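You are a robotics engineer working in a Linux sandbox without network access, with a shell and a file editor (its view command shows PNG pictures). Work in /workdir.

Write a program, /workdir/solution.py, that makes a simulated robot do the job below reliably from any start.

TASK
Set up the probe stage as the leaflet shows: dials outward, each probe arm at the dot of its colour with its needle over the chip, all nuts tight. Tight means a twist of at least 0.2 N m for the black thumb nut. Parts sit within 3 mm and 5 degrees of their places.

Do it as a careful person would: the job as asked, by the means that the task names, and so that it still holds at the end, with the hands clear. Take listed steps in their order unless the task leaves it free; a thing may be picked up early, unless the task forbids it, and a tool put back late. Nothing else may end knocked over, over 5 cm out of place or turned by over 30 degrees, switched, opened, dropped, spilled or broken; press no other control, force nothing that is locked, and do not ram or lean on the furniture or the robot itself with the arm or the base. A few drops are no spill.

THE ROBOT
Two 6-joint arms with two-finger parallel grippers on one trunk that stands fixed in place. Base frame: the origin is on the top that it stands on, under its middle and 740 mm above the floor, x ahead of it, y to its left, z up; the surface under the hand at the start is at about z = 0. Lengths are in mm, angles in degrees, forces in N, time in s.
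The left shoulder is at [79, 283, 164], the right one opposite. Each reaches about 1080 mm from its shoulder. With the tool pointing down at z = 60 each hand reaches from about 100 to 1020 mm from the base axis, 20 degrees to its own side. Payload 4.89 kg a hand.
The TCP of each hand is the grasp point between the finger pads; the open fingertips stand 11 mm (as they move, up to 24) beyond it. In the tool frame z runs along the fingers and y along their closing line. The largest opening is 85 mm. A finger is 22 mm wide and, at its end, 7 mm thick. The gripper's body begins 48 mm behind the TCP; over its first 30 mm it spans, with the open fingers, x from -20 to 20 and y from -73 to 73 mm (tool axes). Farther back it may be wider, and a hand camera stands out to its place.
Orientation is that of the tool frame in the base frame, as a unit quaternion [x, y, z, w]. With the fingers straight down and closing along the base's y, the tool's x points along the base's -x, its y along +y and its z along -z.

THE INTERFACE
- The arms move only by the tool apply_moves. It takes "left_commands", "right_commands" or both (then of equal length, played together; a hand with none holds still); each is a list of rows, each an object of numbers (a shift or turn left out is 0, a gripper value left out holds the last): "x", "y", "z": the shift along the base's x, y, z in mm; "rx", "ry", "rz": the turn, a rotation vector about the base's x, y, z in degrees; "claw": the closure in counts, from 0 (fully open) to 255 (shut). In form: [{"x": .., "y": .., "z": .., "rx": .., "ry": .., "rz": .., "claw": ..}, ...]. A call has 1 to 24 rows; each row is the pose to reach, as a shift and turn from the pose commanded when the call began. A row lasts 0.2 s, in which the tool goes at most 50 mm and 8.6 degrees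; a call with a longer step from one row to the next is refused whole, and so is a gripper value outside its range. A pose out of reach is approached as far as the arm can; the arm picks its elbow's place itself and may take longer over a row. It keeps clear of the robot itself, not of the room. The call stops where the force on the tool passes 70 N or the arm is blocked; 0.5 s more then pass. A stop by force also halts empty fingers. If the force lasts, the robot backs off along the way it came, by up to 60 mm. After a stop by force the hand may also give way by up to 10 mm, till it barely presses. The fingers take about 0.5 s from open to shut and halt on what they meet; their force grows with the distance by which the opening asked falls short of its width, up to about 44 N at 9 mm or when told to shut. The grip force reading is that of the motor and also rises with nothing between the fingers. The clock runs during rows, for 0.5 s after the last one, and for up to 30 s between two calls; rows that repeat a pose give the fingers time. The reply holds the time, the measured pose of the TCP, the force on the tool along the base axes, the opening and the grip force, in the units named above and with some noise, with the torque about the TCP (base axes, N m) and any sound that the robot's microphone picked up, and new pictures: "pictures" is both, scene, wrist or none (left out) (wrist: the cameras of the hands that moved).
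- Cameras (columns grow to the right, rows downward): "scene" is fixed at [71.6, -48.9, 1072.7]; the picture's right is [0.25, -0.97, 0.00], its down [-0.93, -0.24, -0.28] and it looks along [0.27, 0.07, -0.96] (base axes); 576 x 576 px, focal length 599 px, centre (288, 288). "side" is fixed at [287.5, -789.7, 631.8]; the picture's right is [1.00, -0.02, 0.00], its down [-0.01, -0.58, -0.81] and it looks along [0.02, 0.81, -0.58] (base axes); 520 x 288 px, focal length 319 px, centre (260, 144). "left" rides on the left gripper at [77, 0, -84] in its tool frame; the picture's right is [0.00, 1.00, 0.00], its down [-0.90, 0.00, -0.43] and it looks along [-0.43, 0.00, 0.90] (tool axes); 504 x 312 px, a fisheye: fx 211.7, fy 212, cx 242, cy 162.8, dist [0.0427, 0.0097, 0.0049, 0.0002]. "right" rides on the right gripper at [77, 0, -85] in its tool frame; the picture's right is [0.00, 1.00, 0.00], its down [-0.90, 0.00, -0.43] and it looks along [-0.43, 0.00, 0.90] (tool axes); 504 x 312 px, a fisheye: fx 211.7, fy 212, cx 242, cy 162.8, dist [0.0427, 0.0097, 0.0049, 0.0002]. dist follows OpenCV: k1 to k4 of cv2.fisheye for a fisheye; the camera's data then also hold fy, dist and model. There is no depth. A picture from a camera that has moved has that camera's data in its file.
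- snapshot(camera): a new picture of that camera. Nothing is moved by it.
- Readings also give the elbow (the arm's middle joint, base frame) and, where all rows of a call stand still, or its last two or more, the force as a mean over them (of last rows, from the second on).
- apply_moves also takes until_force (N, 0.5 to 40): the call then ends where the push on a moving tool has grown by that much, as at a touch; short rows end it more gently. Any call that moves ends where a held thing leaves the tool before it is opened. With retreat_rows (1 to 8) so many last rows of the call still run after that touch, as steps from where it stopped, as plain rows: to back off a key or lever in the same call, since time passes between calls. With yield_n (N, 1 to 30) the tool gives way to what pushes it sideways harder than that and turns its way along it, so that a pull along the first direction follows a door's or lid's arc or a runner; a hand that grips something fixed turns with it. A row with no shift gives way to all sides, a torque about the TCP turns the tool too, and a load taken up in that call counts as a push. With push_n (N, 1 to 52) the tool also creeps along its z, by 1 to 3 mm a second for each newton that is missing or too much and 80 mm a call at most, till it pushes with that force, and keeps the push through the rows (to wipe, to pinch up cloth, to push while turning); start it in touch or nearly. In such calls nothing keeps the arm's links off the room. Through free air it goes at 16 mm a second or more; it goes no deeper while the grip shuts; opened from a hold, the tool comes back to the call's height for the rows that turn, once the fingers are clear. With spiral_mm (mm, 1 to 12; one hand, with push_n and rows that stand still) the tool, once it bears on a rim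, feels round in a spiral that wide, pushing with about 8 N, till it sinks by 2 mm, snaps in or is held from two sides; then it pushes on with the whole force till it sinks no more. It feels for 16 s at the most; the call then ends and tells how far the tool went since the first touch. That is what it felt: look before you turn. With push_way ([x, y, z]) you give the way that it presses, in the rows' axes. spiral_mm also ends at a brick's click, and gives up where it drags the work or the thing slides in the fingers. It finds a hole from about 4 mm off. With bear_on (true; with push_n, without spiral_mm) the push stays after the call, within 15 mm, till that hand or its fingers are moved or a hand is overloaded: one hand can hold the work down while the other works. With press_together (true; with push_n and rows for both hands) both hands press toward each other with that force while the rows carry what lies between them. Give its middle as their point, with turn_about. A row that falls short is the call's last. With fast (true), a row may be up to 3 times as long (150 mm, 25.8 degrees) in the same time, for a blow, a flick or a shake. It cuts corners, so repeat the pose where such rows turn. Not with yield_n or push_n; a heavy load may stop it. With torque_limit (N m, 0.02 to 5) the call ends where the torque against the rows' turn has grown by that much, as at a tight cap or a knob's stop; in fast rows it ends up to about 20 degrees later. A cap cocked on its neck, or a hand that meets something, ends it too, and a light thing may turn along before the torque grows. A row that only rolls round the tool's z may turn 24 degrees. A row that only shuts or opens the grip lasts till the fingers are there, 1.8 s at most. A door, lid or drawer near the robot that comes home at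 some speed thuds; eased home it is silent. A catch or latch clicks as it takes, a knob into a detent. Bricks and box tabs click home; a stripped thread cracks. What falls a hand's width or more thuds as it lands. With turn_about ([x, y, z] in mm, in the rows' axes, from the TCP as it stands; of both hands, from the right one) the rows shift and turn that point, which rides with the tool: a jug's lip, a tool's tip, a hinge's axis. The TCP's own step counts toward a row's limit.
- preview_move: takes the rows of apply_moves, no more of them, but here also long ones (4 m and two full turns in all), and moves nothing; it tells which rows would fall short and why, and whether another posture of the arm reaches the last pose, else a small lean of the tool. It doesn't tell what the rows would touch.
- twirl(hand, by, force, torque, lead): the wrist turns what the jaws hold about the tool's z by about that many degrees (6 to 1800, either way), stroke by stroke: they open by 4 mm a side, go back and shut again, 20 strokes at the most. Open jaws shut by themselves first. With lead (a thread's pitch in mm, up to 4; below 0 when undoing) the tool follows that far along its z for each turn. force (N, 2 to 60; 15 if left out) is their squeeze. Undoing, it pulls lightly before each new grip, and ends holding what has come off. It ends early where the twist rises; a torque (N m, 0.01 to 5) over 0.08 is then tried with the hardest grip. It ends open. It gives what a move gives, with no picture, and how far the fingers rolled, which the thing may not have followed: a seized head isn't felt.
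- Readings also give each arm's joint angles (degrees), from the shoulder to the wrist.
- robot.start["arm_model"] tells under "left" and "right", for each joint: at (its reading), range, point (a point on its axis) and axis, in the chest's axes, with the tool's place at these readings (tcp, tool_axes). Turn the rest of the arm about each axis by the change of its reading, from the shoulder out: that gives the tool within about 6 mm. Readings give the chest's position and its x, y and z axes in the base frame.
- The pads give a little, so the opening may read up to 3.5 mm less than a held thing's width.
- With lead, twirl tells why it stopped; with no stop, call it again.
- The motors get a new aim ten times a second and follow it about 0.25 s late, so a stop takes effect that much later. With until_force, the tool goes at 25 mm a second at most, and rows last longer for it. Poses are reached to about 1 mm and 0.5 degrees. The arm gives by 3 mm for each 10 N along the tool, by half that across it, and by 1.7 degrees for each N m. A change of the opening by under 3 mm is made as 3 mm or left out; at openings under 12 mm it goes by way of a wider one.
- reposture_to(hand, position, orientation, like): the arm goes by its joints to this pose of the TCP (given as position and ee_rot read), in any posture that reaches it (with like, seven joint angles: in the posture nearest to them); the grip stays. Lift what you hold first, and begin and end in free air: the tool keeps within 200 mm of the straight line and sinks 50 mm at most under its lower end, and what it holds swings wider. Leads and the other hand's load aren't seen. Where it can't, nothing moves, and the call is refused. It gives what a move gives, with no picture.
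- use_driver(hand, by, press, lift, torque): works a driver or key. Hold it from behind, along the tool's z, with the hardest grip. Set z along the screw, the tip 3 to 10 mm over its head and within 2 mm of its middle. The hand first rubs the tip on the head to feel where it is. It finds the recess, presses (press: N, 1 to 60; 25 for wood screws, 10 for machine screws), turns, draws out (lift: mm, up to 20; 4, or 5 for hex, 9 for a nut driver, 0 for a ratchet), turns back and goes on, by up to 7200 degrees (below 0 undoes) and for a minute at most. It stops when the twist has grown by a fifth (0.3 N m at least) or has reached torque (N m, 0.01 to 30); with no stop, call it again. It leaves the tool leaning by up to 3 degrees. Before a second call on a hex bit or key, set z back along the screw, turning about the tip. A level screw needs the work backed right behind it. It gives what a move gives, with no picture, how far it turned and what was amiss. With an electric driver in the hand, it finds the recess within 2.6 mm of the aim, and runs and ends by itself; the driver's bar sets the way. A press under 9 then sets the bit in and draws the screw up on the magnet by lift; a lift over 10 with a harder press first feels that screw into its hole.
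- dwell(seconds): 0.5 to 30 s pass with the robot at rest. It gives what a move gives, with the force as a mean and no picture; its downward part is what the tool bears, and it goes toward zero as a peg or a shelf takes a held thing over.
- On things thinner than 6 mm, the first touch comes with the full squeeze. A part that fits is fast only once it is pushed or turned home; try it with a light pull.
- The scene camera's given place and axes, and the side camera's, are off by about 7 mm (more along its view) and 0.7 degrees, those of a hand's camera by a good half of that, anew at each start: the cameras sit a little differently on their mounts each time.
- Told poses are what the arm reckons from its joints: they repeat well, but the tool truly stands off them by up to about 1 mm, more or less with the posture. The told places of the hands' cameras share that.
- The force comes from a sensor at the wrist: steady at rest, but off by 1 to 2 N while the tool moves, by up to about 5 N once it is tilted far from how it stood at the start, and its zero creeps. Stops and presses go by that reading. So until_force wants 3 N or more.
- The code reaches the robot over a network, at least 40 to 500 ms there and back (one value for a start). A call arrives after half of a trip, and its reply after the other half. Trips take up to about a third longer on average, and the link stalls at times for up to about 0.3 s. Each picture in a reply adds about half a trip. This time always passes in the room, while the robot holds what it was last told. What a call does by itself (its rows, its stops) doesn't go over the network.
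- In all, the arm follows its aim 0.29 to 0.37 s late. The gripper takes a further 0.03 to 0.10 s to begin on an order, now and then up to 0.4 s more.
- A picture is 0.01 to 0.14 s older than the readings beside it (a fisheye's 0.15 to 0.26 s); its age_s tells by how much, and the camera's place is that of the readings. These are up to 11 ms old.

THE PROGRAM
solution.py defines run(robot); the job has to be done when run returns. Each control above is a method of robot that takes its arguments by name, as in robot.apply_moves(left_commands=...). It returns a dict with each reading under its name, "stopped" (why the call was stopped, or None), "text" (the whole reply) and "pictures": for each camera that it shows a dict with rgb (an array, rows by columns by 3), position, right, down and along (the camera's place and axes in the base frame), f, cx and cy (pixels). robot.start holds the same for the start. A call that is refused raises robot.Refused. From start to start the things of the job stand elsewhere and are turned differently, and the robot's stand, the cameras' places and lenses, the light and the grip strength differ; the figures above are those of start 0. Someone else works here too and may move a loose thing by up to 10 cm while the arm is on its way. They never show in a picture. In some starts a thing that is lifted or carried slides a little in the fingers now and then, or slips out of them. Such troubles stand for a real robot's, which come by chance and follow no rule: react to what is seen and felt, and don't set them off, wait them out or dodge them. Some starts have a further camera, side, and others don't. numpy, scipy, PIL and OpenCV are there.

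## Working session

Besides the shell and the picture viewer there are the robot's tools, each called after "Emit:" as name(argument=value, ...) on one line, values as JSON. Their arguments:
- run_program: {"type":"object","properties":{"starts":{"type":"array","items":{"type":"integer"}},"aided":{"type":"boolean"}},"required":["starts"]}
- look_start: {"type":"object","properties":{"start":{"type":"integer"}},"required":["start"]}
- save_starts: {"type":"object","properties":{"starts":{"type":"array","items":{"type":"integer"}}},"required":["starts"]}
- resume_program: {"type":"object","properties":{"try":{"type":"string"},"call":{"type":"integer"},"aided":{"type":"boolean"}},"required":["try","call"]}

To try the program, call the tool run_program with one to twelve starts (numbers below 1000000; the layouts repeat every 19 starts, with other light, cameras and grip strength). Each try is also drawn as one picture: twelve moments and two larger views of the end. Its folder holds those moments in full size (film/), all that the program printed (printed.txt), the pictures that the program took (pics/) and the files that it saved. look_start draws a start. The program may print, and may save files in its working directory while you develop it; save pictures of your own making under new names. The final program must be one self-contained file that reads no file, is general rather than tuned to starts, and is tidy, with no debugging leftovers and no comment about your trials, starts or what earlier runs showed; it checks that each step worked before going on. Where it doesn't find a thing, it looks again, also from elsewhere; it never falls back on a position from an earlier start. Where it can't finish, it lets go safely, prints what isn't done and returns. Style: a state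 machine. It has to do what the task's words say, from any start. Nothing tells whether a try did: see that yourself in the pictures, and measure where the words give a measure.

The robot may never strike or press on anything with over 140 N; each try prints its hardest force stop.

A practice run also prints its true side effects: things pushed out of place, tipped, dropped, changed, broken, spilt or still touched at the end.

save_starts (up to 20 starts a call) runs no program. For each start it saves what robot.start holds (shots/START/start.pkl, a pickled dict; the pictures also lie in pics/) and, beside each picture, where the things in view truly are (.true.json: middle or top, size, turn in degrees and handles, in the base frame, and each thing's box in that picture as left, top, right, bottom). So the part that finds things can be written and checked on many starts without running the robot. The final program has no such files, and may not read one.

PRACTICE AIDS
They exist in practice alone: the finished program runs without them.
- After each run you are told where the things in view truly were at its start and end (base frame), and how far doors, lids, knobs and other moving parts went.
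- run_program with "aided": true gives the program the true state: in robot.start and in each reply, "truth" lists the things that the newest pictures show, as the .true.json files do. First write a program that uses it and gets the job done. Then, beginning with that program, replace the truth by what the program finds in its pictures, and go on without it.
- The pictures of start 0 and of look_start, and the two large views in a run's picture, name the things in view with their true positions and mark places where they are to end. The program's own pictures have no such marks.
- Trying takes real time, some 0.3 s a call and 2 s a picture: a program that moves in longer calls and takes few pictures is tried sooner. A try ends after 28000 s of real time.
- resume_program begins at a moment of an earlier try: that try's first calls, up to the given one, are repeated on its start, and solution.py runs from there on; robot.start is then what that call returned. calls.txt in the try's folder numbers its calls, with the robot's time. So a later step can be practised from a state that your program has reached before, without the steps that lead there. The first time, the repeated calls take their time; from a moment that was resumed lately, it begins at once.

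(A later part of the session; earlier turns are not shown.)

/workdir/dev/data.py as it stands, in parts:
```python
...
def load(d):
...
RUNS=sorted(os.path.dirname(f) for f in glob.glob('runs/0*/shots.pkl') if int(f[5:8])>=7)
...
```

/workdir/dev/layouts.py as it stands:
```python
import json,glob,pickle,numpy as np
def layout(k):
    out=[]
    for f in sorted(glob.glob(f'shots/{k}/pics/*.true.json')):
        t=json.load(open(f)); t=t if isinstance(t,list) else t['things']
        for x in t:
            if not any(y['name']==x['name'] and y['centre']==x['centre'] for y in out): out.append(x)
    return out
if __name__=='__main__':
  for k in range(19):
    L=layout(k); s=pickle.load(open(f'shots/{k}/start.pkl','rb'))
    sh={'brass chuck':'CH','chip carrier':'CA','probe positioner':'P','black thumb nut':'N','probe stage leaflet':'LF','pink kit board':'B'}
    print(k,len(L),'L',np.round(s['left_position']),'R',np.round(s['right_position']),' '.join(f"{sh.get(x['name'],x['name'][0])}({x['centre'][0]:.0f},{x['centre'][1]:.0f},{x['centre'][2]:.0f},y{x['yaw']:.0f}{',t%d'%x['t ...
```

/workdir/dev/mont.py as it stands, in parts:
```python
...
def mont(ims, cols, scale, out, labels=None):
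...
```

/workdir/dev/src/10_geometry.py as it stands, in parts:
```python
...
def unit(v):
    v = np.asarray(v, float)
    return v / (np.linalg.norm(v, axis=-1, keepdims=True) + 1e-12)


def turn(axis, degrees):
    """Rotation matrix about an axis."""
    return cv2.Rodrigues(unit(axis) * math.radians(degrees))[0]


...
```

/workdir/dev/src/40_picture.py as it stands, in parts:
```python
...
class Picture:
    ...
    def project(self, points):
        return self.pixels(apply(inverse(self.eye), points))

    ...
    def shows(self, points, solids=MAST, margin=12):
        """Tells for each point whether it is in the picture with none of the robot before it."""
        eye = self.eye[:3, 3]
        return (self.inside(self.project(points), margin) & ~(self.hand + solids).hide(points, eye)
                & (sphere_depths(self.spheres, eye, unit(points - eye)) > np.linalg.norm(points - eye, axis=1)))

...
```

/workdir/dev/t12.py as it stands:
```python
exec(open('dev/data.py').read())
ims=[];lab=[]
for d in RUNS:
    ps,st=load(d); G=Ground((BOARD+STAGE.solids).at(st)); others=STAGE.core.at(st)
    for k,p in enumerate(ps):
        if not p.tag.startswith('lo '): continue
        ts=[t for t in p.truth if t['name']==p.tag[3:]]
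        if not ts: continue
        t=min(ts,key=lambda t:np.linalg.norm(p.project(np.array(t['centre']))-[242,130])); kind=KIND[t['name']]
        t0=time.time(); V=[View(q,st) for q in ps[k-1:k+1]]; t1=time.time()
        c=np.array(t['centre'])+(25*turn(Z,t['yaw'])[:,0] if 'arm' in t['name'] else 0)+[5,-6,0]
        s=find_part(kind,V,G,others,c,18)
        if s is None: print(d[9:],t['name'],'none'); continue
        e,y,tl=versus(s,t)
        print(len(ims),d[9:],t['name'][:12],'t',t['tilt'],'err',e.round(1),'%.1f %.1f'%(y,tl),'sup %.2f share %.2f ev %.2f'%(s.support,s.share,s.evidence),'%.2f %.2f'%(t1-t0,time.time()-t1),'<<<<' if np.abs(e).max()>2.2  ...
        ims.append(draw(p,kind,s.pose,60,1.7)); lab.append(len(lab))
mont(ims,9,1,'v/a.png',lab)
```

View /workdir/start0/pics/000_scene.png

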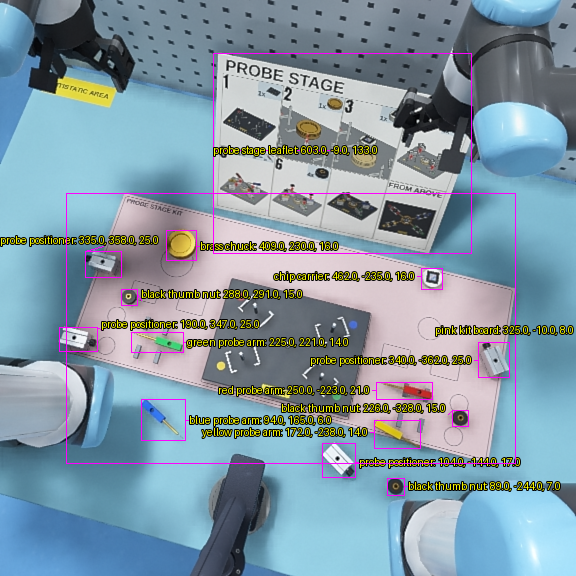

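```bash
cd /workdir; python dev/layouts.py; cat dev/geo.py; ls runs/005_start1 runs/005_start1/film; ls v | head -50
```

```text
0 16 L [526. 351. 323.] R [ 537. -158.  334.] B(325,-10,8,y-90) CA(462,-235,16,y3) CH(409,230,16,y-142) LF(603,-9,133,y-88) N(89,-244,7,y-162) N(288,291,15,y13) N(226,-328,15,y93) N(64,287,7,y88) P(190,347,25,y-89) P(340,-362,25,y34) P(335,358,25,y89) P(104,-144,17,y-121) r(250,-223,21,y-90) b(94,165,6,y64) y(172,-238,14,y76,t90) g(225,221,14,y-93)
1 16 L [659. 356. 314.] R [ 544. -136.  262.] B(325,-10,8,y-90) CA(454,-260,16,y-2) CH(355,360,16,y74) LF(609,89,133,y-89) N(167,-331,15,y5) N(244,288,15,y-139) N(322,-358,15,y98) N(130,153,7,y-68) P(306,187,25,y90) P(266,-411,21,y-108,t13) P(306,277,25,y90) P(23,-111,17,y49) r(250,-223,21,y-90) b(197,203,21,y90) y(154,-240,11,y-121,t138) g(250,203,21,y90)
2 16 L [572. 314. 289.] R [ 590. -184.  286.] B(325,-10,8,y-90) CA(380,-313,16,y82) CH(467,253,16,y-93) LF(590,-10,133,y-90) N(199,-288,15,y-118) N(251,305,15,y-90) N(288,-285,15,y-66) N(71,176,7,y41) P(29,96,17,y-23) P(296,-396,24,y113,t14) P(316,178,25,y-120) P(4,-121,17,y-136) r(310,-202,14,y76) b(197,203,21,y90) y(206,-207,15,y67) g(231,190,14,y109,t90)
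3 15 L [578. 329. 281.] R [ 653. -282.  281.] CA(441,-303,16,y-118) CH(426,285,16,y-165) LF(603,-17,133,y-92) N(193,-361,15,y-73) N(239,283,15,y90) N(251,-325,15,y-90) N(28,213,7,y-79) P(270,389,21,y-11,t18) P(144,-314,17,y73) P(336,312,25,y-146) P(319,-383,25,y-105) r(231,-203,18,y-147,t7) b(143,247,10,y157,t6) y(92,-176,6,y-37) g(250,203,21,y90)
4 16 L [529. 362. 332.] R [ 546. -132.  328.] B(325,-10,8,y-90) CA(349,-278,16,y-42) CH(439,228,16,y-46) LF(604,0,133,y-89) N(194,-325,15,y-90) N(199,320,15,y-88) N(284,-366,15,y147) N(109,255,7,y-37) P(177,182,25,y57) P(103,-139,17,y-72) P(254,367,25,y16) P(343,-368,25,y-57) r(236,-205,14,y-10) b(87,177,6,y-44) y(113,-300,6,y47) g(230,223,14,y97)
5 16 L [664. 295. 274.] R [ 532. -178.  337.] B(325,-10,8,y-90) CA(424,-332,16,y-168) CH(344,220,16,y25) LF(612,-45,133,y-90) N(79,-305,7,y41) N(332,368,15,y-120) N(264,-356,15,y-6) N(194,305,15,y-90) P(74,-58,17,y9) P(83,-142,17,y69) P(23,274,17,y145) P(315,-192,25,y149) r(250,-223,21,y-90) b(130,252,10,y-10,t4) y(174,-221,21,y-18) g(250,203,21,y90)
6 16 L [322. 729. 317.] R [558. -66. 261.] B(325,90,8,y-90) CA(401,-248,16,y81) CH(420,312,16,y102) LF(592,93,133,y-90) N(72,-238,7,y97) N(322,466,15,y145) N(245,-244,15,y75) N(184,460,15,y-165) P(79,96,17,y-143) P(314,-124,25,y87) P(145,301,21,y118,t13) P(306,-197,25,y-90) r(250,-123,21,y-90) b(170,360,15,y179,t90) y(197,-123,21,y-90) g(287,330,14,y-1)
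7 16 L [474. -14. 265.] R [ 198. -770.  257.] B(325,-110,8,y-90) CA(355,-431,16,y-167) CH(436,161,16,y98) LF(590,-110,133,y-90) N(157,-471,10,y-71,t38) N(256,244,15,y-173) N(257,-384,15,y-173) N(173,256,15,y-148) P(74,-124,17,y151) P(227,-474,25,y-11) P(99,-47,17,y37) P(306,-396,25,y-90) r(302,-310,14,y-48) b(92,143,6,y32) y(201,-275,14,y-166) g(250,103,21,y90)
8 15 L [490. 356. 334.] R [ 660. -215.  274.] CA(378,-346,16,y119) CH(405,321,16,y-175) LF(599,71,133,y-88) N(198,-346,15,y-160) N(250,344,15,y55) N(294,-379,15,y-159) N(158,327,12,y160,t53) P(26,236,17,y72) P(198,-415,14,y1,t90) P(316,359,25,y-170) P(333,-229,25,y101) r(260,-242,25,y99,t15) b(127,199,6,y110,t90) y(160,-288,10,y173,t6) g(255,228,21,y-87)
9 16 L [661. 453. 301.] R [ 544. -132.  334.] B(325,-10,8,y-90) CA(398,-283,16,y123) CH(429,313,16,y-114) LF(610,-15,133,y-91) N(166,-374,15,y101) N(284,264,15,y80) N(333,-373,15,y-16) N(158,331,11,y64,t44) P(327,346,25,y134) P(107,16,17,y-124) P(235,361,25,y-27) P(282,-326,25,y97) r(269,-216,14,y-90) b(128,199,6,y-115) y(176,-253,14,y103,t6) g(250,203,21,y90)
10 16 L [560. 386. 303.] R [ 532. -175.  306.] B(325,-10,8,y-90) CA(420,-323,16,y126) CH(372,308,16,y1) LF(600,8,133,y-89) N(210,-354,15,y8) N(180,376,12,y139,t48) N(251,-325,15,y-90) N(69,173,7,y144) P(73,92,17,y-78) P(86,-85,17,y180) P(285,316,25,y45) P(311,-350,25,y21) r(265,-281,14,y179,t90) b(150,192,10,y56,t8) y(130,-207,6,y-122) g(250,222,25,y-94,t15)
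11 16 L [347. 717. 306.] R [474. -33. 300.] B(325,90,8,y-90) CA(392,-201,16,y-93) CH(445,330,16,y154) LF(597,108,133,y-91) N(183,-208,15,y114) N(251,405,15,y-90) N(239,-280,15,y62) N(120,324,7,y-5) P(317,472,25,y-118,t16) P(103,-20,17,y-104) P(27,195,17,y103) P(181,-290,25,y-102) r(250,-123,21,y-90) b(197,303,21,y90) y(123,-135,6,y48,t90) g(229,313,14,y-89)
12 16 L [518. 216. 342.] R [ 620. -236.  249.] B(325,-10,8,y-90) CA(389,-336,16,y1) CH(452,258,16,y-122) LF(625,47,133,y-89) N(168,-362,15,y-179) N(213,354,15,y152) N(252,-399,9,y94,t15) N(155,341,9,y4,t14) P(109,-66,17,y-5) P(107,-184,17,y-173) P(328,344,25,y-78) P(19,-158,17,y-163) r(249,-269,17,y-90,t6) b(158,198,8,y103,t90) y(197,-223,21,y-90) g(300,204,14,y-37)
13 16 L [584. 318. 340.] R [ 547. -126.  293.] B(325,-10,8,y-90) CA(392,-323,16,y31) CH(451,292,16,y-79) LF(607,-5,133,y-89) N(50,-160,7,y-165) N(308,344,15,y23) N(219,-346,15,y168) N(68,237,7,y150) P(312,168,25,y96) P(302,-273,25,y149) P(246,317,25,y60) P(280,-378,25,y-144) r(250,-223,21,y-90) b(138,270,6,y-88) y(197,-223,21,y-90) g(250,203,21,y90)
14 16 L [520. 369. 300.] R [ 536. -162.  345.] B(325,-10,8,y-90) CA(423,-306,16,y154) CH(464,259,16,y-29) LF(613,-22,133,y-90) N(119,-236,7,y-84) N(302,289,15,y-147) N(310,-305,15,y-136) N(228,316,15,y-34) P(306,187,25,y90) P(38,-163,17,y134) P(221,384,22,y151,t16) P(269,-387,25,y-160) r(250,-223,21,y-90) b(146,184,10,y139,t6) y(197,-223,21,y-90) g(253,209,22,y-119,t11)
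15 16 L [551. 103. 256.] R [ 229. -751.  338.] B(325,-110,8,y-90) CA(459,-366,16,y-123) CH(385,225,16,y16) LF(605,-32,133,y-91) N(167,-479,15,y137) N(228,187,15,y-124) N(281,-475,15,y-164) N(89,221,7,y-177) P(24,-108,17,y-141) P(317,-352,25,y-89) P(148,200,17,y-95) P(230,-454,25,y-75) r(236,-317,14,y-124) b(138,104,6,y-104) y(104,-313,6,y-32) g(302,84,14,y87)
16 16 L [527. 192. 280.] R [ 608. -254.  356.] B(325,-10,8,y-90) CA(452,-287,16,y-173) CH(373,262,16,y22) LF(590,19,133,y-90) N(178,-373,15,y-143) N(289,293,15,y-20) N(299,-328,15,y-155) N(190,282,15,y-87) P(84,77,17,y92) P(82,-52,17,y-81) P(43,155,17,y-102) P(9,-132,17,y-157) r(250,-223,21,y-90) b(197,203,21,y90) y(118,-300,6,y-165) g(250,203,21,y90)
17 16 L [635. 394. 348.] R [553. -97. 326.] B(325,-10,8,y-90) CA(454,-264,16,y-164) CH(375,316,16,y-33) LF(608,30,133,y-88) N(179,-380,15,y-21) N(231,289,15,y-127) N(294,-377,15,y36) N(59,214,7,y175) P(328,179,25,y-39) P(290,-280,25,y108) P(278,350,25,y-16) P(103,21,17,y170) r(231,-234,14,y88) b(145,144,6,y-77) y(155,-246,10,y-112,t6) g(250,203,21,y90)
18 15 L [590. 294. 289.] R [ 615. -286.  273.] CA(408,-324,16,y31) CH(377,230,16,y-90) LF(599,-29,133,y-90) N(155,-271,9,y20,t14) N(257,333,15,y-136) N(244,-399,9,y156,t16) N(104,320,7,y85) P(104,30,17,y-178) P(110,-64,17,y48) P(209,335,25,y91) P(324,-340,25,y-121) r(250,-223,21,y-90) b(80,222,6,y2) y(197,-223,21,y-90) g(266,203,14,y-88)
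import pickle,glob
for f in sorted(glob.glob('dev/src/[01234]*.py')): exec(open(f).read())
np.set_printoptions(precision=2, suppress=True, linewidth=160)
from scipy.optimize import least_squares
import sys; sys.path.insert(0,'dev'); from mont import mont
def P(s,mount):
    h=s['cam']; T=pose(s['last'][h+'_position'],Rotation.from_quat(s['last'][h+'_ee_rot']).as_matrix())
    p=Picture(s["pic"],T,s["last"][h+"_opening"],mount,np.array([[0,0,-999,1.]])); p.h=h; p.rgb=s['pic']['rgb']; return p
def draw(p,model,T,half=60,sc=4,extra=None):
    c=p.project(T[:3,3]+[0,0,8]); x0,y0=int(c[0]-half),int(c[1]-half)
    M=np.array([[sc,0,(-x0+.5)*sc-.5],[0,sc,(-y0+.5)*sc-.5]],float)
    im=cv2.warpAffine(np.ascontiguousarray(np.clip(p.image,0,255).astype(np.uint8)[...,::-1]),M,(int(2*half*sc),)*2,flags=cv2.INTER_CUBIC)
    e=Edges(p,model,T,1.5,Solids())
    for q,n,w,f in zip(p.project(apply(T,e.points)),e.normals,e.weights,e.found):
        a=M[:,:2]@q+M[:,2]; t=np.array([n[1],-n[0]])*sc*.7
        cv2.line(im,tuple(((a-t)*16).astype(int)),tuple(((a+t)*16).astype(int)),(0,255,0) if w>.4 and abs(f)<.7 else (255,0,255),1,cv2.LINE_AA,4)
    return im
runs/005_start1:
calls.txt
film
film.png
pics
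printed.txt
shots.pkl
solution.py

runs/005_start1/film:
00_0s.png
01_11s.png
02_30s.png
03_42s.png
04_53s.png
05_65s.png
06_82s.png
07_94s.png
08_106s.png
09_119s.png
10_275s.png
11_303s.png
a.png
b.png
c.png
m0.png
m1.png
m2.png
```

```bash
cd /workdir; time python dev/t12.py
```

```text
0 start6 probe positi t 0 err [ 0.2 14.6  0.6] 179.9 0.0 sup 0.61 share 0.89 ev 0.59 0.32 0.46 <<<<
1 start6 red probe ar t 0 err [ 2.   0.3 -0.1] -0.6 90.0 sup 0.73 share 0.82 ev 0.59 0.24 0.29 <<<<
2 start6 yellow probe t 0 err [0.5 0.3 1.5] -0.3 180.0 sup 0.81 share 0.62 ev 0.47 0.22 0.32 <<<<
3 start6 probe positi t 0 err [-0.1  0.8  0.7] -0.1 0.0 sup 0.70 share 0.91 ev 0.59 0.23 0.19 
4 start6 probe positi t 0 err [1.3 0.1 0.4] 0.3 180.0 sup 0.22 share 0.02 ev 0.01 0.28 0.13 <<<<
5 start7 probe positi t 0 err [-0.3 -1.3 -0. ] 0.7 0.0 sup 0.61 share 0.89 ev 0.55 0.24 0.18 
6 start7 black thumb  t 38 err [-2.1 -1.2 -1.4] 0.0 5.0 sup 0.50 share 0.88 ev 0.48 0.22 0.28 <<<<
7 start7 black thumb  t 0 err [ 0.1 -0.8 -0.2] 0.0 0.0 sup 0.74 share 0.87 ev 0.86 0.23 0.14 
8 start8 probe positi t 90 err [ 1.4 -0.9  0.6] 0.6 -0.0 sup 0.69 share 0.93 ev 0.48 0.24 0.18 
9 start8 yellow probe t 6 err [-2.1  1.1  1.9] -0.0 169.9 sup 0.81 share 0.76 ev 0.62 0.24 0.21 <<<<
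10 start8 red probe ar t 15 err [-0.9  1.7  1.5] -0.1 155.1 sup 0.83 share 0.75 ev 0.61 0.24 0.20 <<<<
11 start8 blue probe a t 90 err [-0.5  0.6 -0.7] 0.9 -0.0 sup 0.78 share 0.70 ev 0.51 0.24 0.26 
12 start8 green probe  t 0 err [-0.1  0.1  2.2] -0.2 180.0 sup 0.81 share 0.68 ev 0.52 0.23 0.32 <<<<
13 start8 brass chuck t 0 err [-1.1 -0.1  0.7] 0.0 0.0 sup 0.65 share 0.90 ev 0.89 0.23 0.56 
14 start8 black thumb  t 53 err [-0.8  0.5 -0.9] 0.0 -3.7 sup 0.73 share 0.85 ev 0.76 0.24 0.14 
15 start8 probe positi t 0 err [-1.1 -0.1 -0.3] 0.7 0.0 sup 0.65 share 0.93 ev 0.60 0.23 0.17 
16 start10 chip carrier t 0 err [ 0.6  1.6 -2.4] -0.2 0.0 sup 0.79 share 0.93 ev 0.78 0.22 0.21 <<<<
17 start10 red probe ar t 90 err [ 0.9  0.7 -1.5] -0.7 -0.0 sup 0.75 share 0.84 ev 0.60 0.22 0.19 
18 start10 probe positi t 0 err [0.5 0.3 0.8] -0.4 0.0 sup 0.67 share 0.92 ev 0.60 0.23 0.16 
19 start10 blue probe a t 8 err [-2.  -0.4  6.3] -0.3 82.0 sup 0.67 share 0.67 ev 0.47 0.21 0.15 <<<<
20 start10 green probe  t 15 err [ 1.2  0.1 -4.8] -0.1 75.0 sup 0.70 share 0.76 ev 0.56 0.23 0.19 <<<<
21 start10 probe positi t 0 err [-1.   0.5 -1. ] -0.6 0.0 sup 0.51 share 0.90 ev 0.54 0.20 0.17 
22 start10 black thumb  t 48 err [-0.8  0.   0.6] 0.0 -0.2 sup 0.72 share 0.94 ev 0.57 0.21 0.14 
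23 start12 black thumb  t 15 err [ 0.8 -1.3  0.5] 0.0 0.3 sup 0.78 share 0.93 ev 0.91 0.22 0.13 
24 start12 red probe ar t 6 err [-1.2  0.6  5.1] 0.3 167.0 sup 0.85 share 0.63 ev 0.45 0.20 0.17 <<<<
25 start12 probe positi t 0 err [-0.4 -0.7 -0.3] -0.4 0.0 sup 0.76 share 0.95 ev 0.62 0.21 0.17 
26 start12 probe positi t 0 err [-1.3 -0.2  0.4] -0.1 0.0 sup 0.78 share 0.98 ev 0.64 0.21 0.17 
27 start12 probe positi t 0 err [-1.2 -0.7 -0.6] -0.7 0.0 sup 0.69 share 0.90 ev 0.54 0.20 0.17 
28 start12 blue probe a t 90 err [-2.8 -1.3  1. ] -1.0 86.3 sup 0.64 share 0.54 ev 0.47 0.22 0.18 <<<<
29 start12 green probe  t 1 err [-1.4  0.3  5. ] 0.5 175.5 sup 0.88 share 0.61 ev 0.47 0.22 0.18 <<<<
30 start18 black thumb  t 16 err [-0.4 -0.3 -0.2] 0.0 -2.1 sup 0.71 share 0.92 ev 0.85 0.21 0.13 
31 start18 chip carrier t 0 err [-1.4 -0.3 -2.7] -0.0 0.0 sup 0.76 share 0.82 ev 0.72 0.21 0.13 <<<<
32 start18 black thumb  t 14 err [-0.   0.2  0.4] 0.0 0.6 sup 0.72 share 0.95 ev 0.92 0.22 0.13 
33 start18 probe positi t 0 err [ 1.  -0.   0.3] -0.3 0.0 sup 0.62 share 0.93 ev 0.55 0.23 0.17 
34 start18 probe positi t 0 err [0.7 0.  0.4] 0.4 0.0 sup 0.55 share 0.78 ev 0.45 0.26 0.19 
35 start2 probe positi t 14 err [-0.2  0.9 -0.5] -0.4 -0.9 sup 0.68 share 0.93 ev 0.59 0.23 0.18 
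36 start2 probe positi t 0 err [0.1 0.8 0.4] 0.2 0.0 sup 0.72 share 0.94 ev 0.61 0.24 0.18 
37 start2 probe positi t 0 err [ 0.5  1.6 -0.7] -0.4 0.0 sup 0.70 share 0.95 ev 0.61 0.21 0.15 
38 start2 green probe  t 90 err [0.3 0.1 2.7] -0.7 -0.0 sup 0.72 share 0.74 ev 0.51 0.21 0.21 <<<<
39 start3 black thumb  t 0 err [0.9 0.3 0.5] 0.0 0.0 sup 0.81 share 0.81 ev 0.81 0.23 0.15 
40 start3 chip carrier t 0 err [ 1.1  0.2 -1. ] -0.3 0.0 sup 0.72 share 0.84 ev 0.69 0.21 0.13 
41 start3 red probe ar t 7 err [ 1.9 -0.4  2.3] -1.1 87.1 sup 0.81 share 0.70 ev 0.50 0.22 0.19 <<<<
42 start3 black thumb  t 0 err [-0.   1.1  2.6] 0.0 0.0 sup 0.73 share 0.89 ev 0.89 0.22 0.15 <<<<
43 start3 blue probe a t 6 err [ 1.6 -0.3 -2.2] -0.7 1.7 sup 0.83 share 0.72 ev 0.62 0.22 0.22 
44 start3 probe positi t 0 err [ 1.   0.2 -0.3] 0.1 0.0 sup 0.65 share 0.97 ev 0.63 0.25 0.17 
45 start3 probe positi t 18 err [ 3.8  4.5 -8.2] 0.0 158.2 sup 0.50 share 0.78 ev 0.46 0.24 0.18 <<<<
real	0m21.287s
user	0m30.177s
sys	0m0.552s
```

View /workdir/v/a.png

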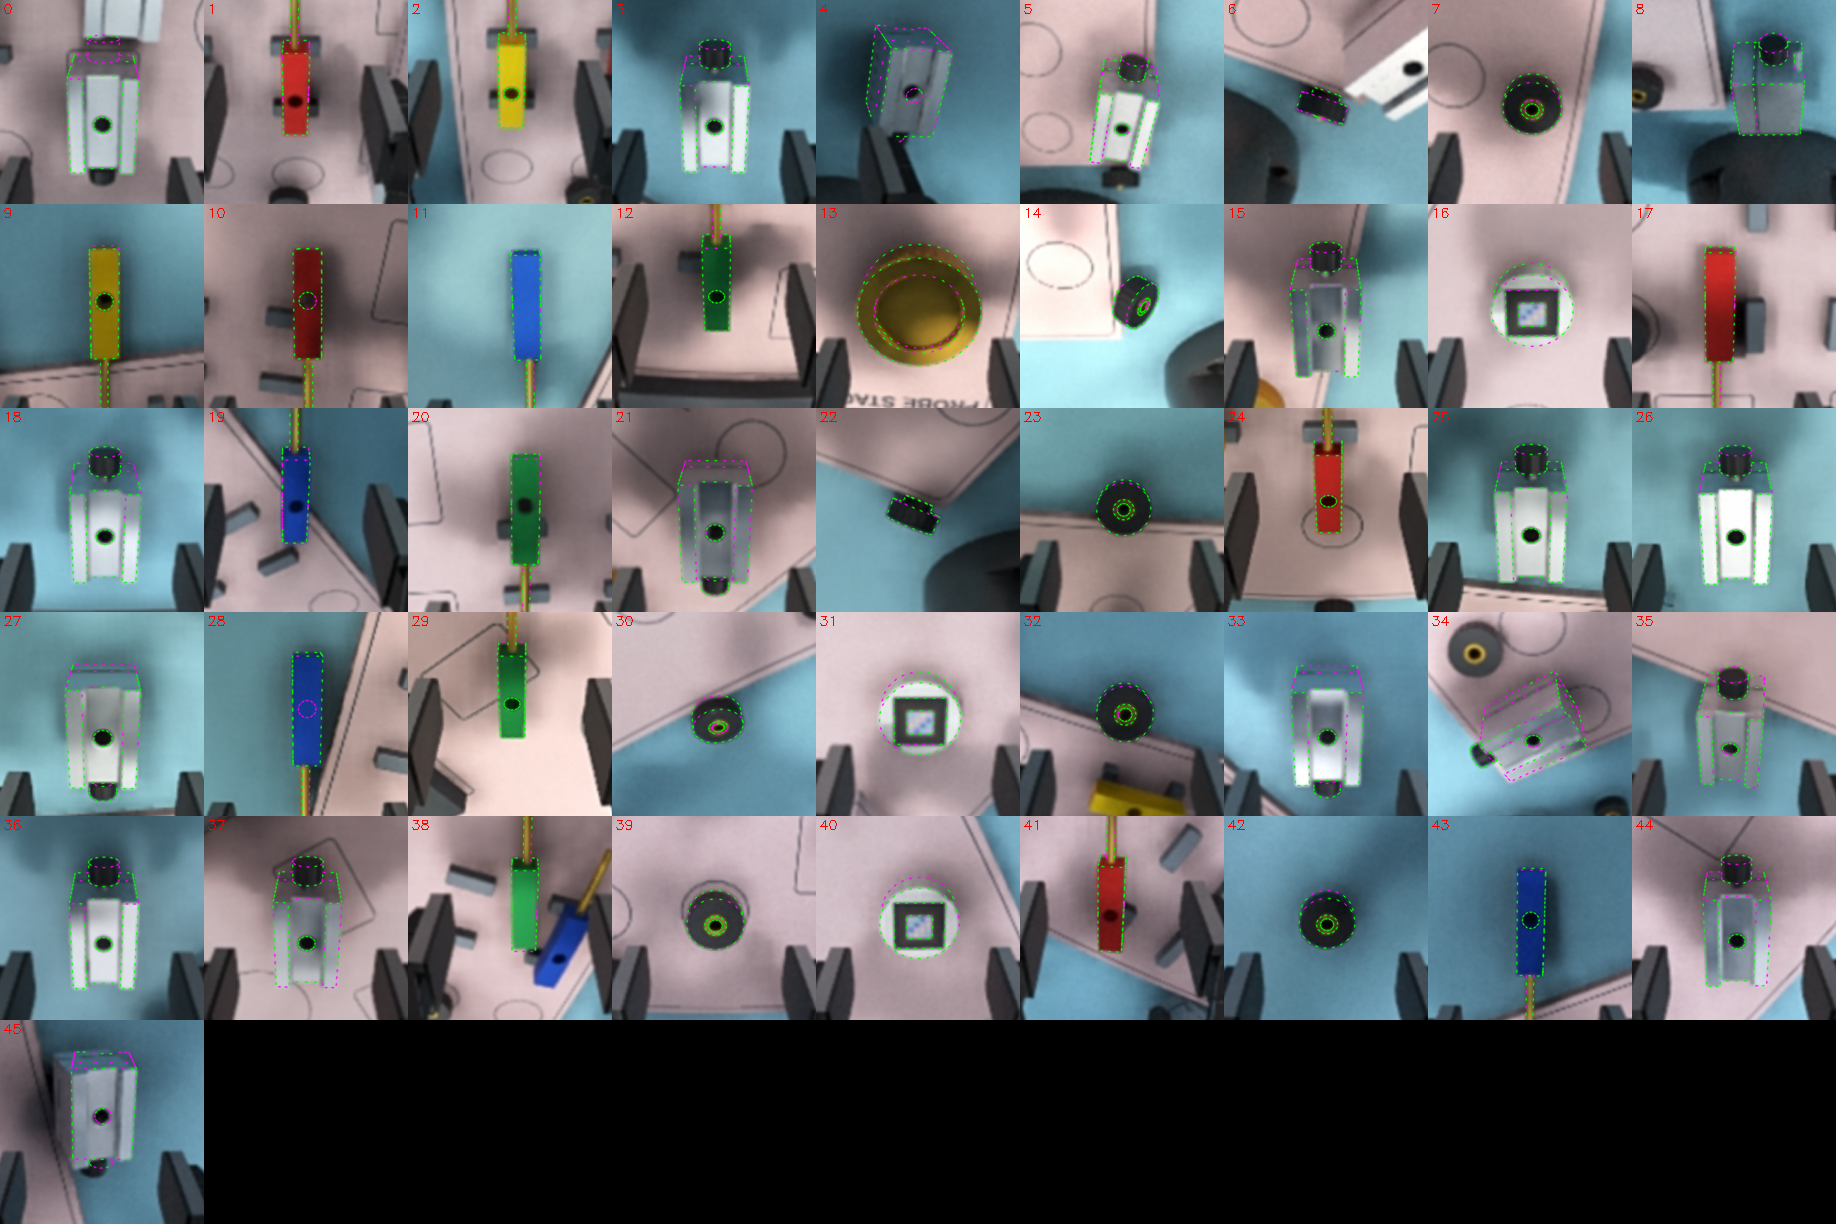

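```bash
cd /workdir; cat > /tmp/a.py <<'E'
import sys; sys.path.insert(0,'dev')
from layouts import layout
import pickle
for k in (0,1,8,10,12):
    for t in layout(k):
        if 'arm' in t['name'] or (k==0 and t['name'][0] in 'cbp' ): print(k,{a:b for a,b in t.items() if a not in('box','handles')})
s=pickle.load(open('shots/0/start.pkl','rb')); print(s['arm_model']['left']['range'], s['arm_model']['right']['range'])
E
python /tmp/a.py | cut -c1-200 | head -42; cat runs/005_start1/printed.txt | tail -30 | cut -c1-250
```

```text
0 {'name': 'brass chuck', 'centre': [409.0, 230.0, 16.0], 'size': [54.0, 54.0, 16.0], 'yaw': -142.0, 'tilt': 0, 'foot_top_z': [8.0, 24.0]}
0 {'name': 'chip carrier', 'centre': [462.0, -235.0, 16.0], 'size': [36.0, 36.0, 15.0], 'yaw': 3.0, 'tilt': 0, 'foot_top_z': [8.0, 23.0]}
0 {'name': 'probe positioner', 'centre': [190.0, 347.0, 25.0], 'size': [57.0, 28.0, 34.0], 'yaw': -89.0, 'tilt': 0, 'foot_top_z': [8.0, 42.0]}
0 {'name': 'red probe arm', 'centre': [250.0, -223.0, 21.0], 'size': [98.0, 12.0, 15.0], 'yaw': -90.0, 'tilt': 0, 'foot_top_z': [13.0, 28.0]}
0 {'name': 'probe positioner', 'centre': [340.0, -362.0, 25.0], 'size': [57.0, 28.0, 34.0], 'yaw': 34.0, 'tilt': 0, 'foot_top_z': [8.0, 42.0]}
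0 {'name': 'blue probe arm', 'centre': [94.0, 165.0, 6.0], 'size': [98.0, 12.0, 15.0], 'yaw': 64.0, 'tilt': 1, 'foot_top_z': [-3.0, 14.0]}
0 {'name': 'probe positioner', 'centre': [335.0, 358.0, 25.0], 'size': [57.0, 28.0, 34.0], 'yaw': 89.0, 'tilt': 0, 'foot_top_z': [8.0, 42.0]}
0 {'name': 'yellow probe arm', 'centre': [172.0, -238.0, 14.0], 'size': [98.0, 12.0, 15.0], 'yaw': 76.0, 'tilt': 90, 'foot_top_z': [8.0, 20.0]}
0 {'name': 'probe positioner', 'centre': [104.0, -144.0, 17.0], 'size': [57.0, 28.0, 34.0], 'yaw': -121.0, 'tilt': 0, 'foot_top_z': [0.0, 34.0]}
0 {'name': 'green probe arm', 'centre': [225.0, 221.0, 14.0], 'size': [98.0, 12.0, 15.0], 'yaw': -93.0, 'tilt': 1, 'foot_top_z': [5.0, 22.0]}
0 {'name': 'black thumb nut', 'centre': [89.0, -244.0, 7.0], 'size': [26.0, 25.0, 14.0], 'yaw': -162.0, 'tilt': 0, 'foot_top_z': [0.0, 14.0]}
0 {'name': 'black thumb nut', 'centre': [288.0, 291.0, 15.0], 'size': [26.0, 25.0, 14.0], 'yaw': 13.0, 'tilt': 0, 'foot_top_z': [8.0, 22.0]}
0 {'name': 'black thumb nut', 'centre': [226.0, -328.0, 15.0], 'size': [26.0, 25.0, 14.0], 'yaw': 93.0, 'tilt': 0, 'foot_top_z': [8.0, 22.0]}
0 {'name': 'black thumb nut', 'centre': [64.0, 287.0, 7.0], 'size': [26.0, 25.0, 14.0], 'yaw': 88.0, 'tilt': 0, 'foot_top_z': [0.0, 14.0]}
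0 {'name': 'probe stage leaflet', 'centre': [603.0, -9.0, 133.0], 'size': [420.0, 193.0, 265.0], 'yaw': -88.0, 'tilt': 0, 'foot_top_z': [0.0, 265.0]}
0 {'name': 'pink kit board', 'centre': [325.0, -10.0, 8.0], 'size': [760.0, 320.0, 16.0], 'yaw': -90.0, 'tilt': 0, 'foot_top_z': [0.0, 16.0]}
1 {'name': 'red probe arm', 'centre': [250.0, -223.0, 21.0], 'size': [98.0, 12.0, 15.0], 'yaw': -90.0, 'tilt': 0, 'foot_top_z': [13.0, 28.0]}
1 {'name': 'blue probe arm', 'centre': [197.0, 203.0, 21.0], 'size': [98.0, 12.0, 15.0], 'yaw': 90.0, 'tilt': 0, 'foot_top_z': [13.0, 28.0]}
1 {'name': 'yellow probe arm', 'centre': [154.0, -240.0, 11.0], 'size': [98.0, 12.0, 15.0], 'yaw': -121.0, 'tilt': 138, 'foot_top_z': [0.0, 22.0]}
1 {'name': 'green probe arm', 'centre': [250.0, 203.0, 21.0], 'size': [98.0, 12.0, 15.0], 'yaw': 90.0, 'tilt': 0, 'foot_top_z': [13.0, 28.0]}
8 {'name': 'red probe arm', 'centre': [260.0, -242.0, 25.0], 'size': [98.0, 12.0, 15.0], 'yaw': 99.0, 'tilt': 15, 'foot_top_z': [5.0, 45.0]}
8 {'name': 'blue probe arm', 'centre': [127.0, 199.0, 6.0], 'size': [98.0, 12.0, 15.0], 'yaw': 110.0, 'tilt': 90, 'foot_top_z': [0.0, 12.0]}
8 {'name': 'yellow probe arm', 'centre': [160.0, -288.0, 10.0], 'size': [98.0, 12.0, 15.0], 'yaw': 173.0, 'tilt': 6, 'foot_top_z': [-3.0, 22.0]}
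8 {'name': 'green probe arm', 'centre': [255.0, 228.0, 21.0], 'size': [98.0, 12.0, 15.0], 'yaw': -87.0, 'tilt': 0, 'foot_top_z': [13.0, 28.0]}
10 {'name': 'red probe arm', 'centre': [265.0, -281.0, 14.0], 'size': [98.0, 12.0, 15.0], 'yaw': 179.0, 'tilt': 90, 'foot_top_z': [8.0, 20.0]}
10 {'name': 'blue probe arm', 'centre': [150.0, 192.0, 10.0], 'size': [98.0, 12.0, 15.0], 'yaw': 56.0, 'tilt': 8, 'foot_top_z': [-2.0, 22.0]}
10 {'name': 'yellow probe arm', 'centre': [130.0, -207.0, 6.0], 'size': [98.0, 12.0, 15.0], 'yaw': -122.0, 'tilt': 1, 'foot_top_z': [-3.0, 14.0]}
10 {'name': 'green probe arm', 'centre': [250.0, 222.0, 25.0], 'size': [98.0, 12.0, 15.0], 'yaw': -94.0, 'tilt': 15, 'foot_top_z': [5.0, 45.0]}
12 {'name': 'red probe arm', 'centre': [249.0, -269.0, 17.0], 'size': [98.0, 12.0, 15.0], 'yaw': -90.0, 'tilt': 6, 'foot_top_z': [5.0, 30.0]}
12 {'name': 'blue probe arm', 'centre': [158.0, 198.0, 8.0], 'size': [98.0, 12.0, 15.0], 'yaw': 103.0, 'tilt': 90, 'foot_top_z': [0.0, 17.0]}
12 {'name': 'yellow probe arm', 'centre': [197.0, -223.0, 21.0], 'size': [98.0, 12.0, 15.0], 'yaw': -90.0, 'tilt': 0, 'foot_top_z': [13.0, 28.0]}
12 {'name': 'green probe arm', 'centre': [300.0, 204.0, 14.0], 'size': [98.0, 12.0, 15.0], 'yaw': -37.0, 'tilt': 1, 'foot_top_z': [5.0, 22.0]}
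[[-170.0, 170.0], [-95.0, 112.0], [0.0, 0.0], [2.0, 164.0], [-66.0, 273.0], [-170.0, 170.0], [-175.0, 175.0]] [[-170.0, 170.0], [-95.0, 112.0], [0.0, 0.0], [2.0, 164.0], [-66.0, 273.0], [-170.0, 170.0
down (want 85.2) 98.5 [316.6, 59.6, 85.2] F [0.6, -0.6, 1.0] T [0.09, 0.06, -0.03] o 11.9 26.7 stopped in row 9 (left hand): the force on the tool changed by as much as was asked; the commanded pose now lies on the row's line, as far along as the too
rel 100.2 [316.6, 59.6, 85.1] F [0.3, -0.5, 0.3] T [0.11, 0.02, -0.03] o 22.4 0.0 None []
at 110.8 [320.9, -358.2, 37.2] F [-0.2, -0.5, 0.6] T [0.09, -0.04, 0.0] o 40.3 0.0 None []
grip 112.5 [320.9, -358.2, 37.3] F [-0.1, -0.3, 0.6] T [0.06, -0.02, 0.01] o 25.7 26.8 None []
lift 114.4 [321.1, -358.3, 150.6] F [0.0, -0.3, -0.1] T [0.05, 0.0, -0.02] o 25.7 27.1 None []
above 118.8 [315.5, 58.5, 115.1] F [-0.1, -0.4, 0.6] T [0.07, -0.02, 0.01] o 25.7 26.5 None []
STOP stopped in row 5 (right hand): the force on the tool changed by as much as was asked; the commanded pose now lies on the row's line, as far along as the tool got
down (want 96.7) 121.0 [315.5, 58.6, 103.3] F [-0.5, -0.3, 0.9] T [0.05, -0.09, 0.0] o 25.7 27.2 stopped in row 5 (right hand): the force on the tool changed by as much as was asked; the commanded pose now lies on the row's line, as far along as the 
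twirl 172.2 [316.4, 60.2, 100.7] F [-0.1, 0.0, 0.3] T [0.02, -0.03, 0.0] o 38.3 0.0 None ['fingers rolled: 720.0', 'strokes: 6']
twirl 224.2 [315.8, 59.7, 98.3] F [-0.1, -0.4, -0.1] T [0.07, -0.01, 0.01] o 38.0 0.0 None ['fingers rolled: 720.0', 'strokes: 6']
twirl 275.3 [315.8, 60.1, 95.8] F [0.0, -0.3, -0.1] T [0.05, -0.02, -0.02] o 38.0 0.1 None ['fingers rolled: 720.0', 'strokes: 6']
twirl 288.9 [316.0, 59.9, 95.8] F [0.1, -0.1, -0.1] T [0.02, 0.02, -0.01] o 38.0 0.0 the twist at the wrist rose to the torque asked for ['fingers rolled: 9.0', 'strokes: 2', 'stopped: the twist at the wrist rose to the torque asked for']
twirl 301.2 [316.2, 60.0, 95.9] F [0.2, -0.7, 0.2] T [0.11, 0.02, -0.01] o 38.0 0.0 the twist at the wrist rose to the torque asked for ['fingers rolled: 0.0', 'strokes: 2', 'stopped: the twist at the wrist rose to the torque asked for']
{'name': 'brass chuck', 'centre': [272.0, -10.0, 34.0], 'size': [54.0, 54.0, 16.0], 'yaw': 75.0, 'tilt': 0, 'foot_top_z': [26.0, 42.0]}
{'name': 'chip carrier', 'centre': [273.0, -10.0, 46.0], 'size': [36.0, 36.0, 15.0], 'yaw': 0.0, 'tilt': 0, 'foot_top_z': [38.0, 53.0]}
{'name': 'probe positioner', 'centre': [320.0, 65.0, 43.0], 'size': [57.0, 28.0, 34.0], 'yaw': 58.0, 'tilt': 0, 'foot_top_z': [26.0, 60.0]}
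{'name': 'red probe arm', 'centre': [250.0, -223.0, 21.0], 'size': [98.0, 12.0, 15.0], 'yaw': -90.0, 'tilt': 0, 'foot_top_z': [13.0, 28.0]}
{'name': 'probe positioner', 'centre': [266.0, -411.0, 21.0], 'size': [57.0, 28.0, 34.0], 'yaw': -108.0, 'tilt': 12, 'foot_top_z': [-3.0, 44.0]}
{'name': 'blue probe arm', 'centre': [197.0, 203.0, 21.0], 'size': [98.0, 12.0, 15.0], 'yaw': 90.0, 'tilt': 0, 'foot_top_z': [13.0, 28.0]}
{'name': 'probe positioner', 'centre': [306.0, 276.0, 25.0], 'size': [57.0, 28.0, 34.0], 'yaw': 90.0, 'tilt': 0, 'foot_top_z': [8.0, 42.0]}
{'name': 'yellow probe arm', 'centre': [151.0, -238.0, 9.0], 'size': [98.0, 12.0, 15.0], 'yaw': -124.0, 'tilt': 90, 'foot_top_z': [0.0, 17.0]}
{'name': 'probe positioner', 'centre': [23.0, -111.0, 17.0], 'size': [57.0, 28.0, 34.0], 'yaw': 49.0, 'tilt': 0, 'foot_top_z': [0.0, 34.0]}
{'name': 'green probe arm', 'centre': [302.0, 37.0, 60.0], 'size': [98.0, 12.0, 15.0], 'yaw': 58.0, 'tilt': 0, 'foot_top_z': [53.0, 68.0]}
{'name': 'black thumb nut', 'centre': [167.0, -331.0, 15.0], 'size': [26.0, 25.0, 14.0], 'yaw': 5.0, 'tilt': 0, 'foot_top_z': [8.0, 22.0]}
{'name': 'black thumb nut', 'centre': [244.0, 288.0, 15.0], 'size': [26.0, 25.0, 14.0], 'yaw': -139.0, 'tilt': 0, 'foot_top_z': [8.0, 22.0]}
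{'name': 'black thumb nut', 'centre': [316.0, 60.0, 75.0], 'size': [26.0, 25.0, 14.0], 'yaw': 139.0, 'tilt': 0, 'foot_top_z': [68.0, 82.0]}
{'name': 'black thumb nut', 'centre': [130.0, 153.0, 7.0], 'size': [26.0, 25.0, 14.0], 'yaw': -68.0, 'tilt': 0, 'foot_top_z': [0.0, 14.0]}
{'name': 'probe stage', 'centre': [273.0, -10.0, 44.0], 'size': [260.0, 190.0, 72.0], 'yaw': -90.0, 'tilt': 0, 'foot_top_z': [8.0, 80.0]}
{'name': 'pink kit board', 'centre': [325.0, -10.0, 8.0], 'size': [760.0, 320.0, 16.0], 'yaw': -90.0, 'tilt': 0, 'foot_top_z': [0.0, 16.0]}
409.5498433113098 303.0
```

```bash
cd /workdir; cat > /tmp/b.py <<'E'
exec(open('dev/data.py').read())
# side views of arms among all collected pictures
out=[]
for d in RUNS:
    ps,st=load(d)
    for p in ps:
        for t in p.truth or []:
            if 'probe arm' in t['name']:
                c=np.array(t['centre'],float); e=p.eye[:3,3]; ax=turn(Z,t['yaw'])[:,0]
                tip=c-40*ax; dist=np.linalg.norm(e-tip); side=turn(Z,t['yaw'])[:,1]
                vis=abs(unit(e-tip)@(side if t['tilt']<45 else Z))
                if p.shows(np.array([tip,c]),margin=35).all(): out.append((vis*212/dist,p,tip,t,dist))
out.sort(key=lambda o:-o[0])
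ims=[];lab=[]
for v,p,tip,t,dist in out[:36]:
    u=p.project(tip).astype(int); im=np.pad(p.rgb,((60,60),(60,60),(0,0)))[u[1]+60-32:u[1]+60+32,u[0]+60-32:u[0]+60+32,::-1]
    ims.append(np.ascontiguousarray(im)); lab.append(f"{t['tilt']} {dist:.0f}")
mont(ims,9,3,'v/a.png',lab)
E
python /tmp/b.py
```

```text
(no output)
```

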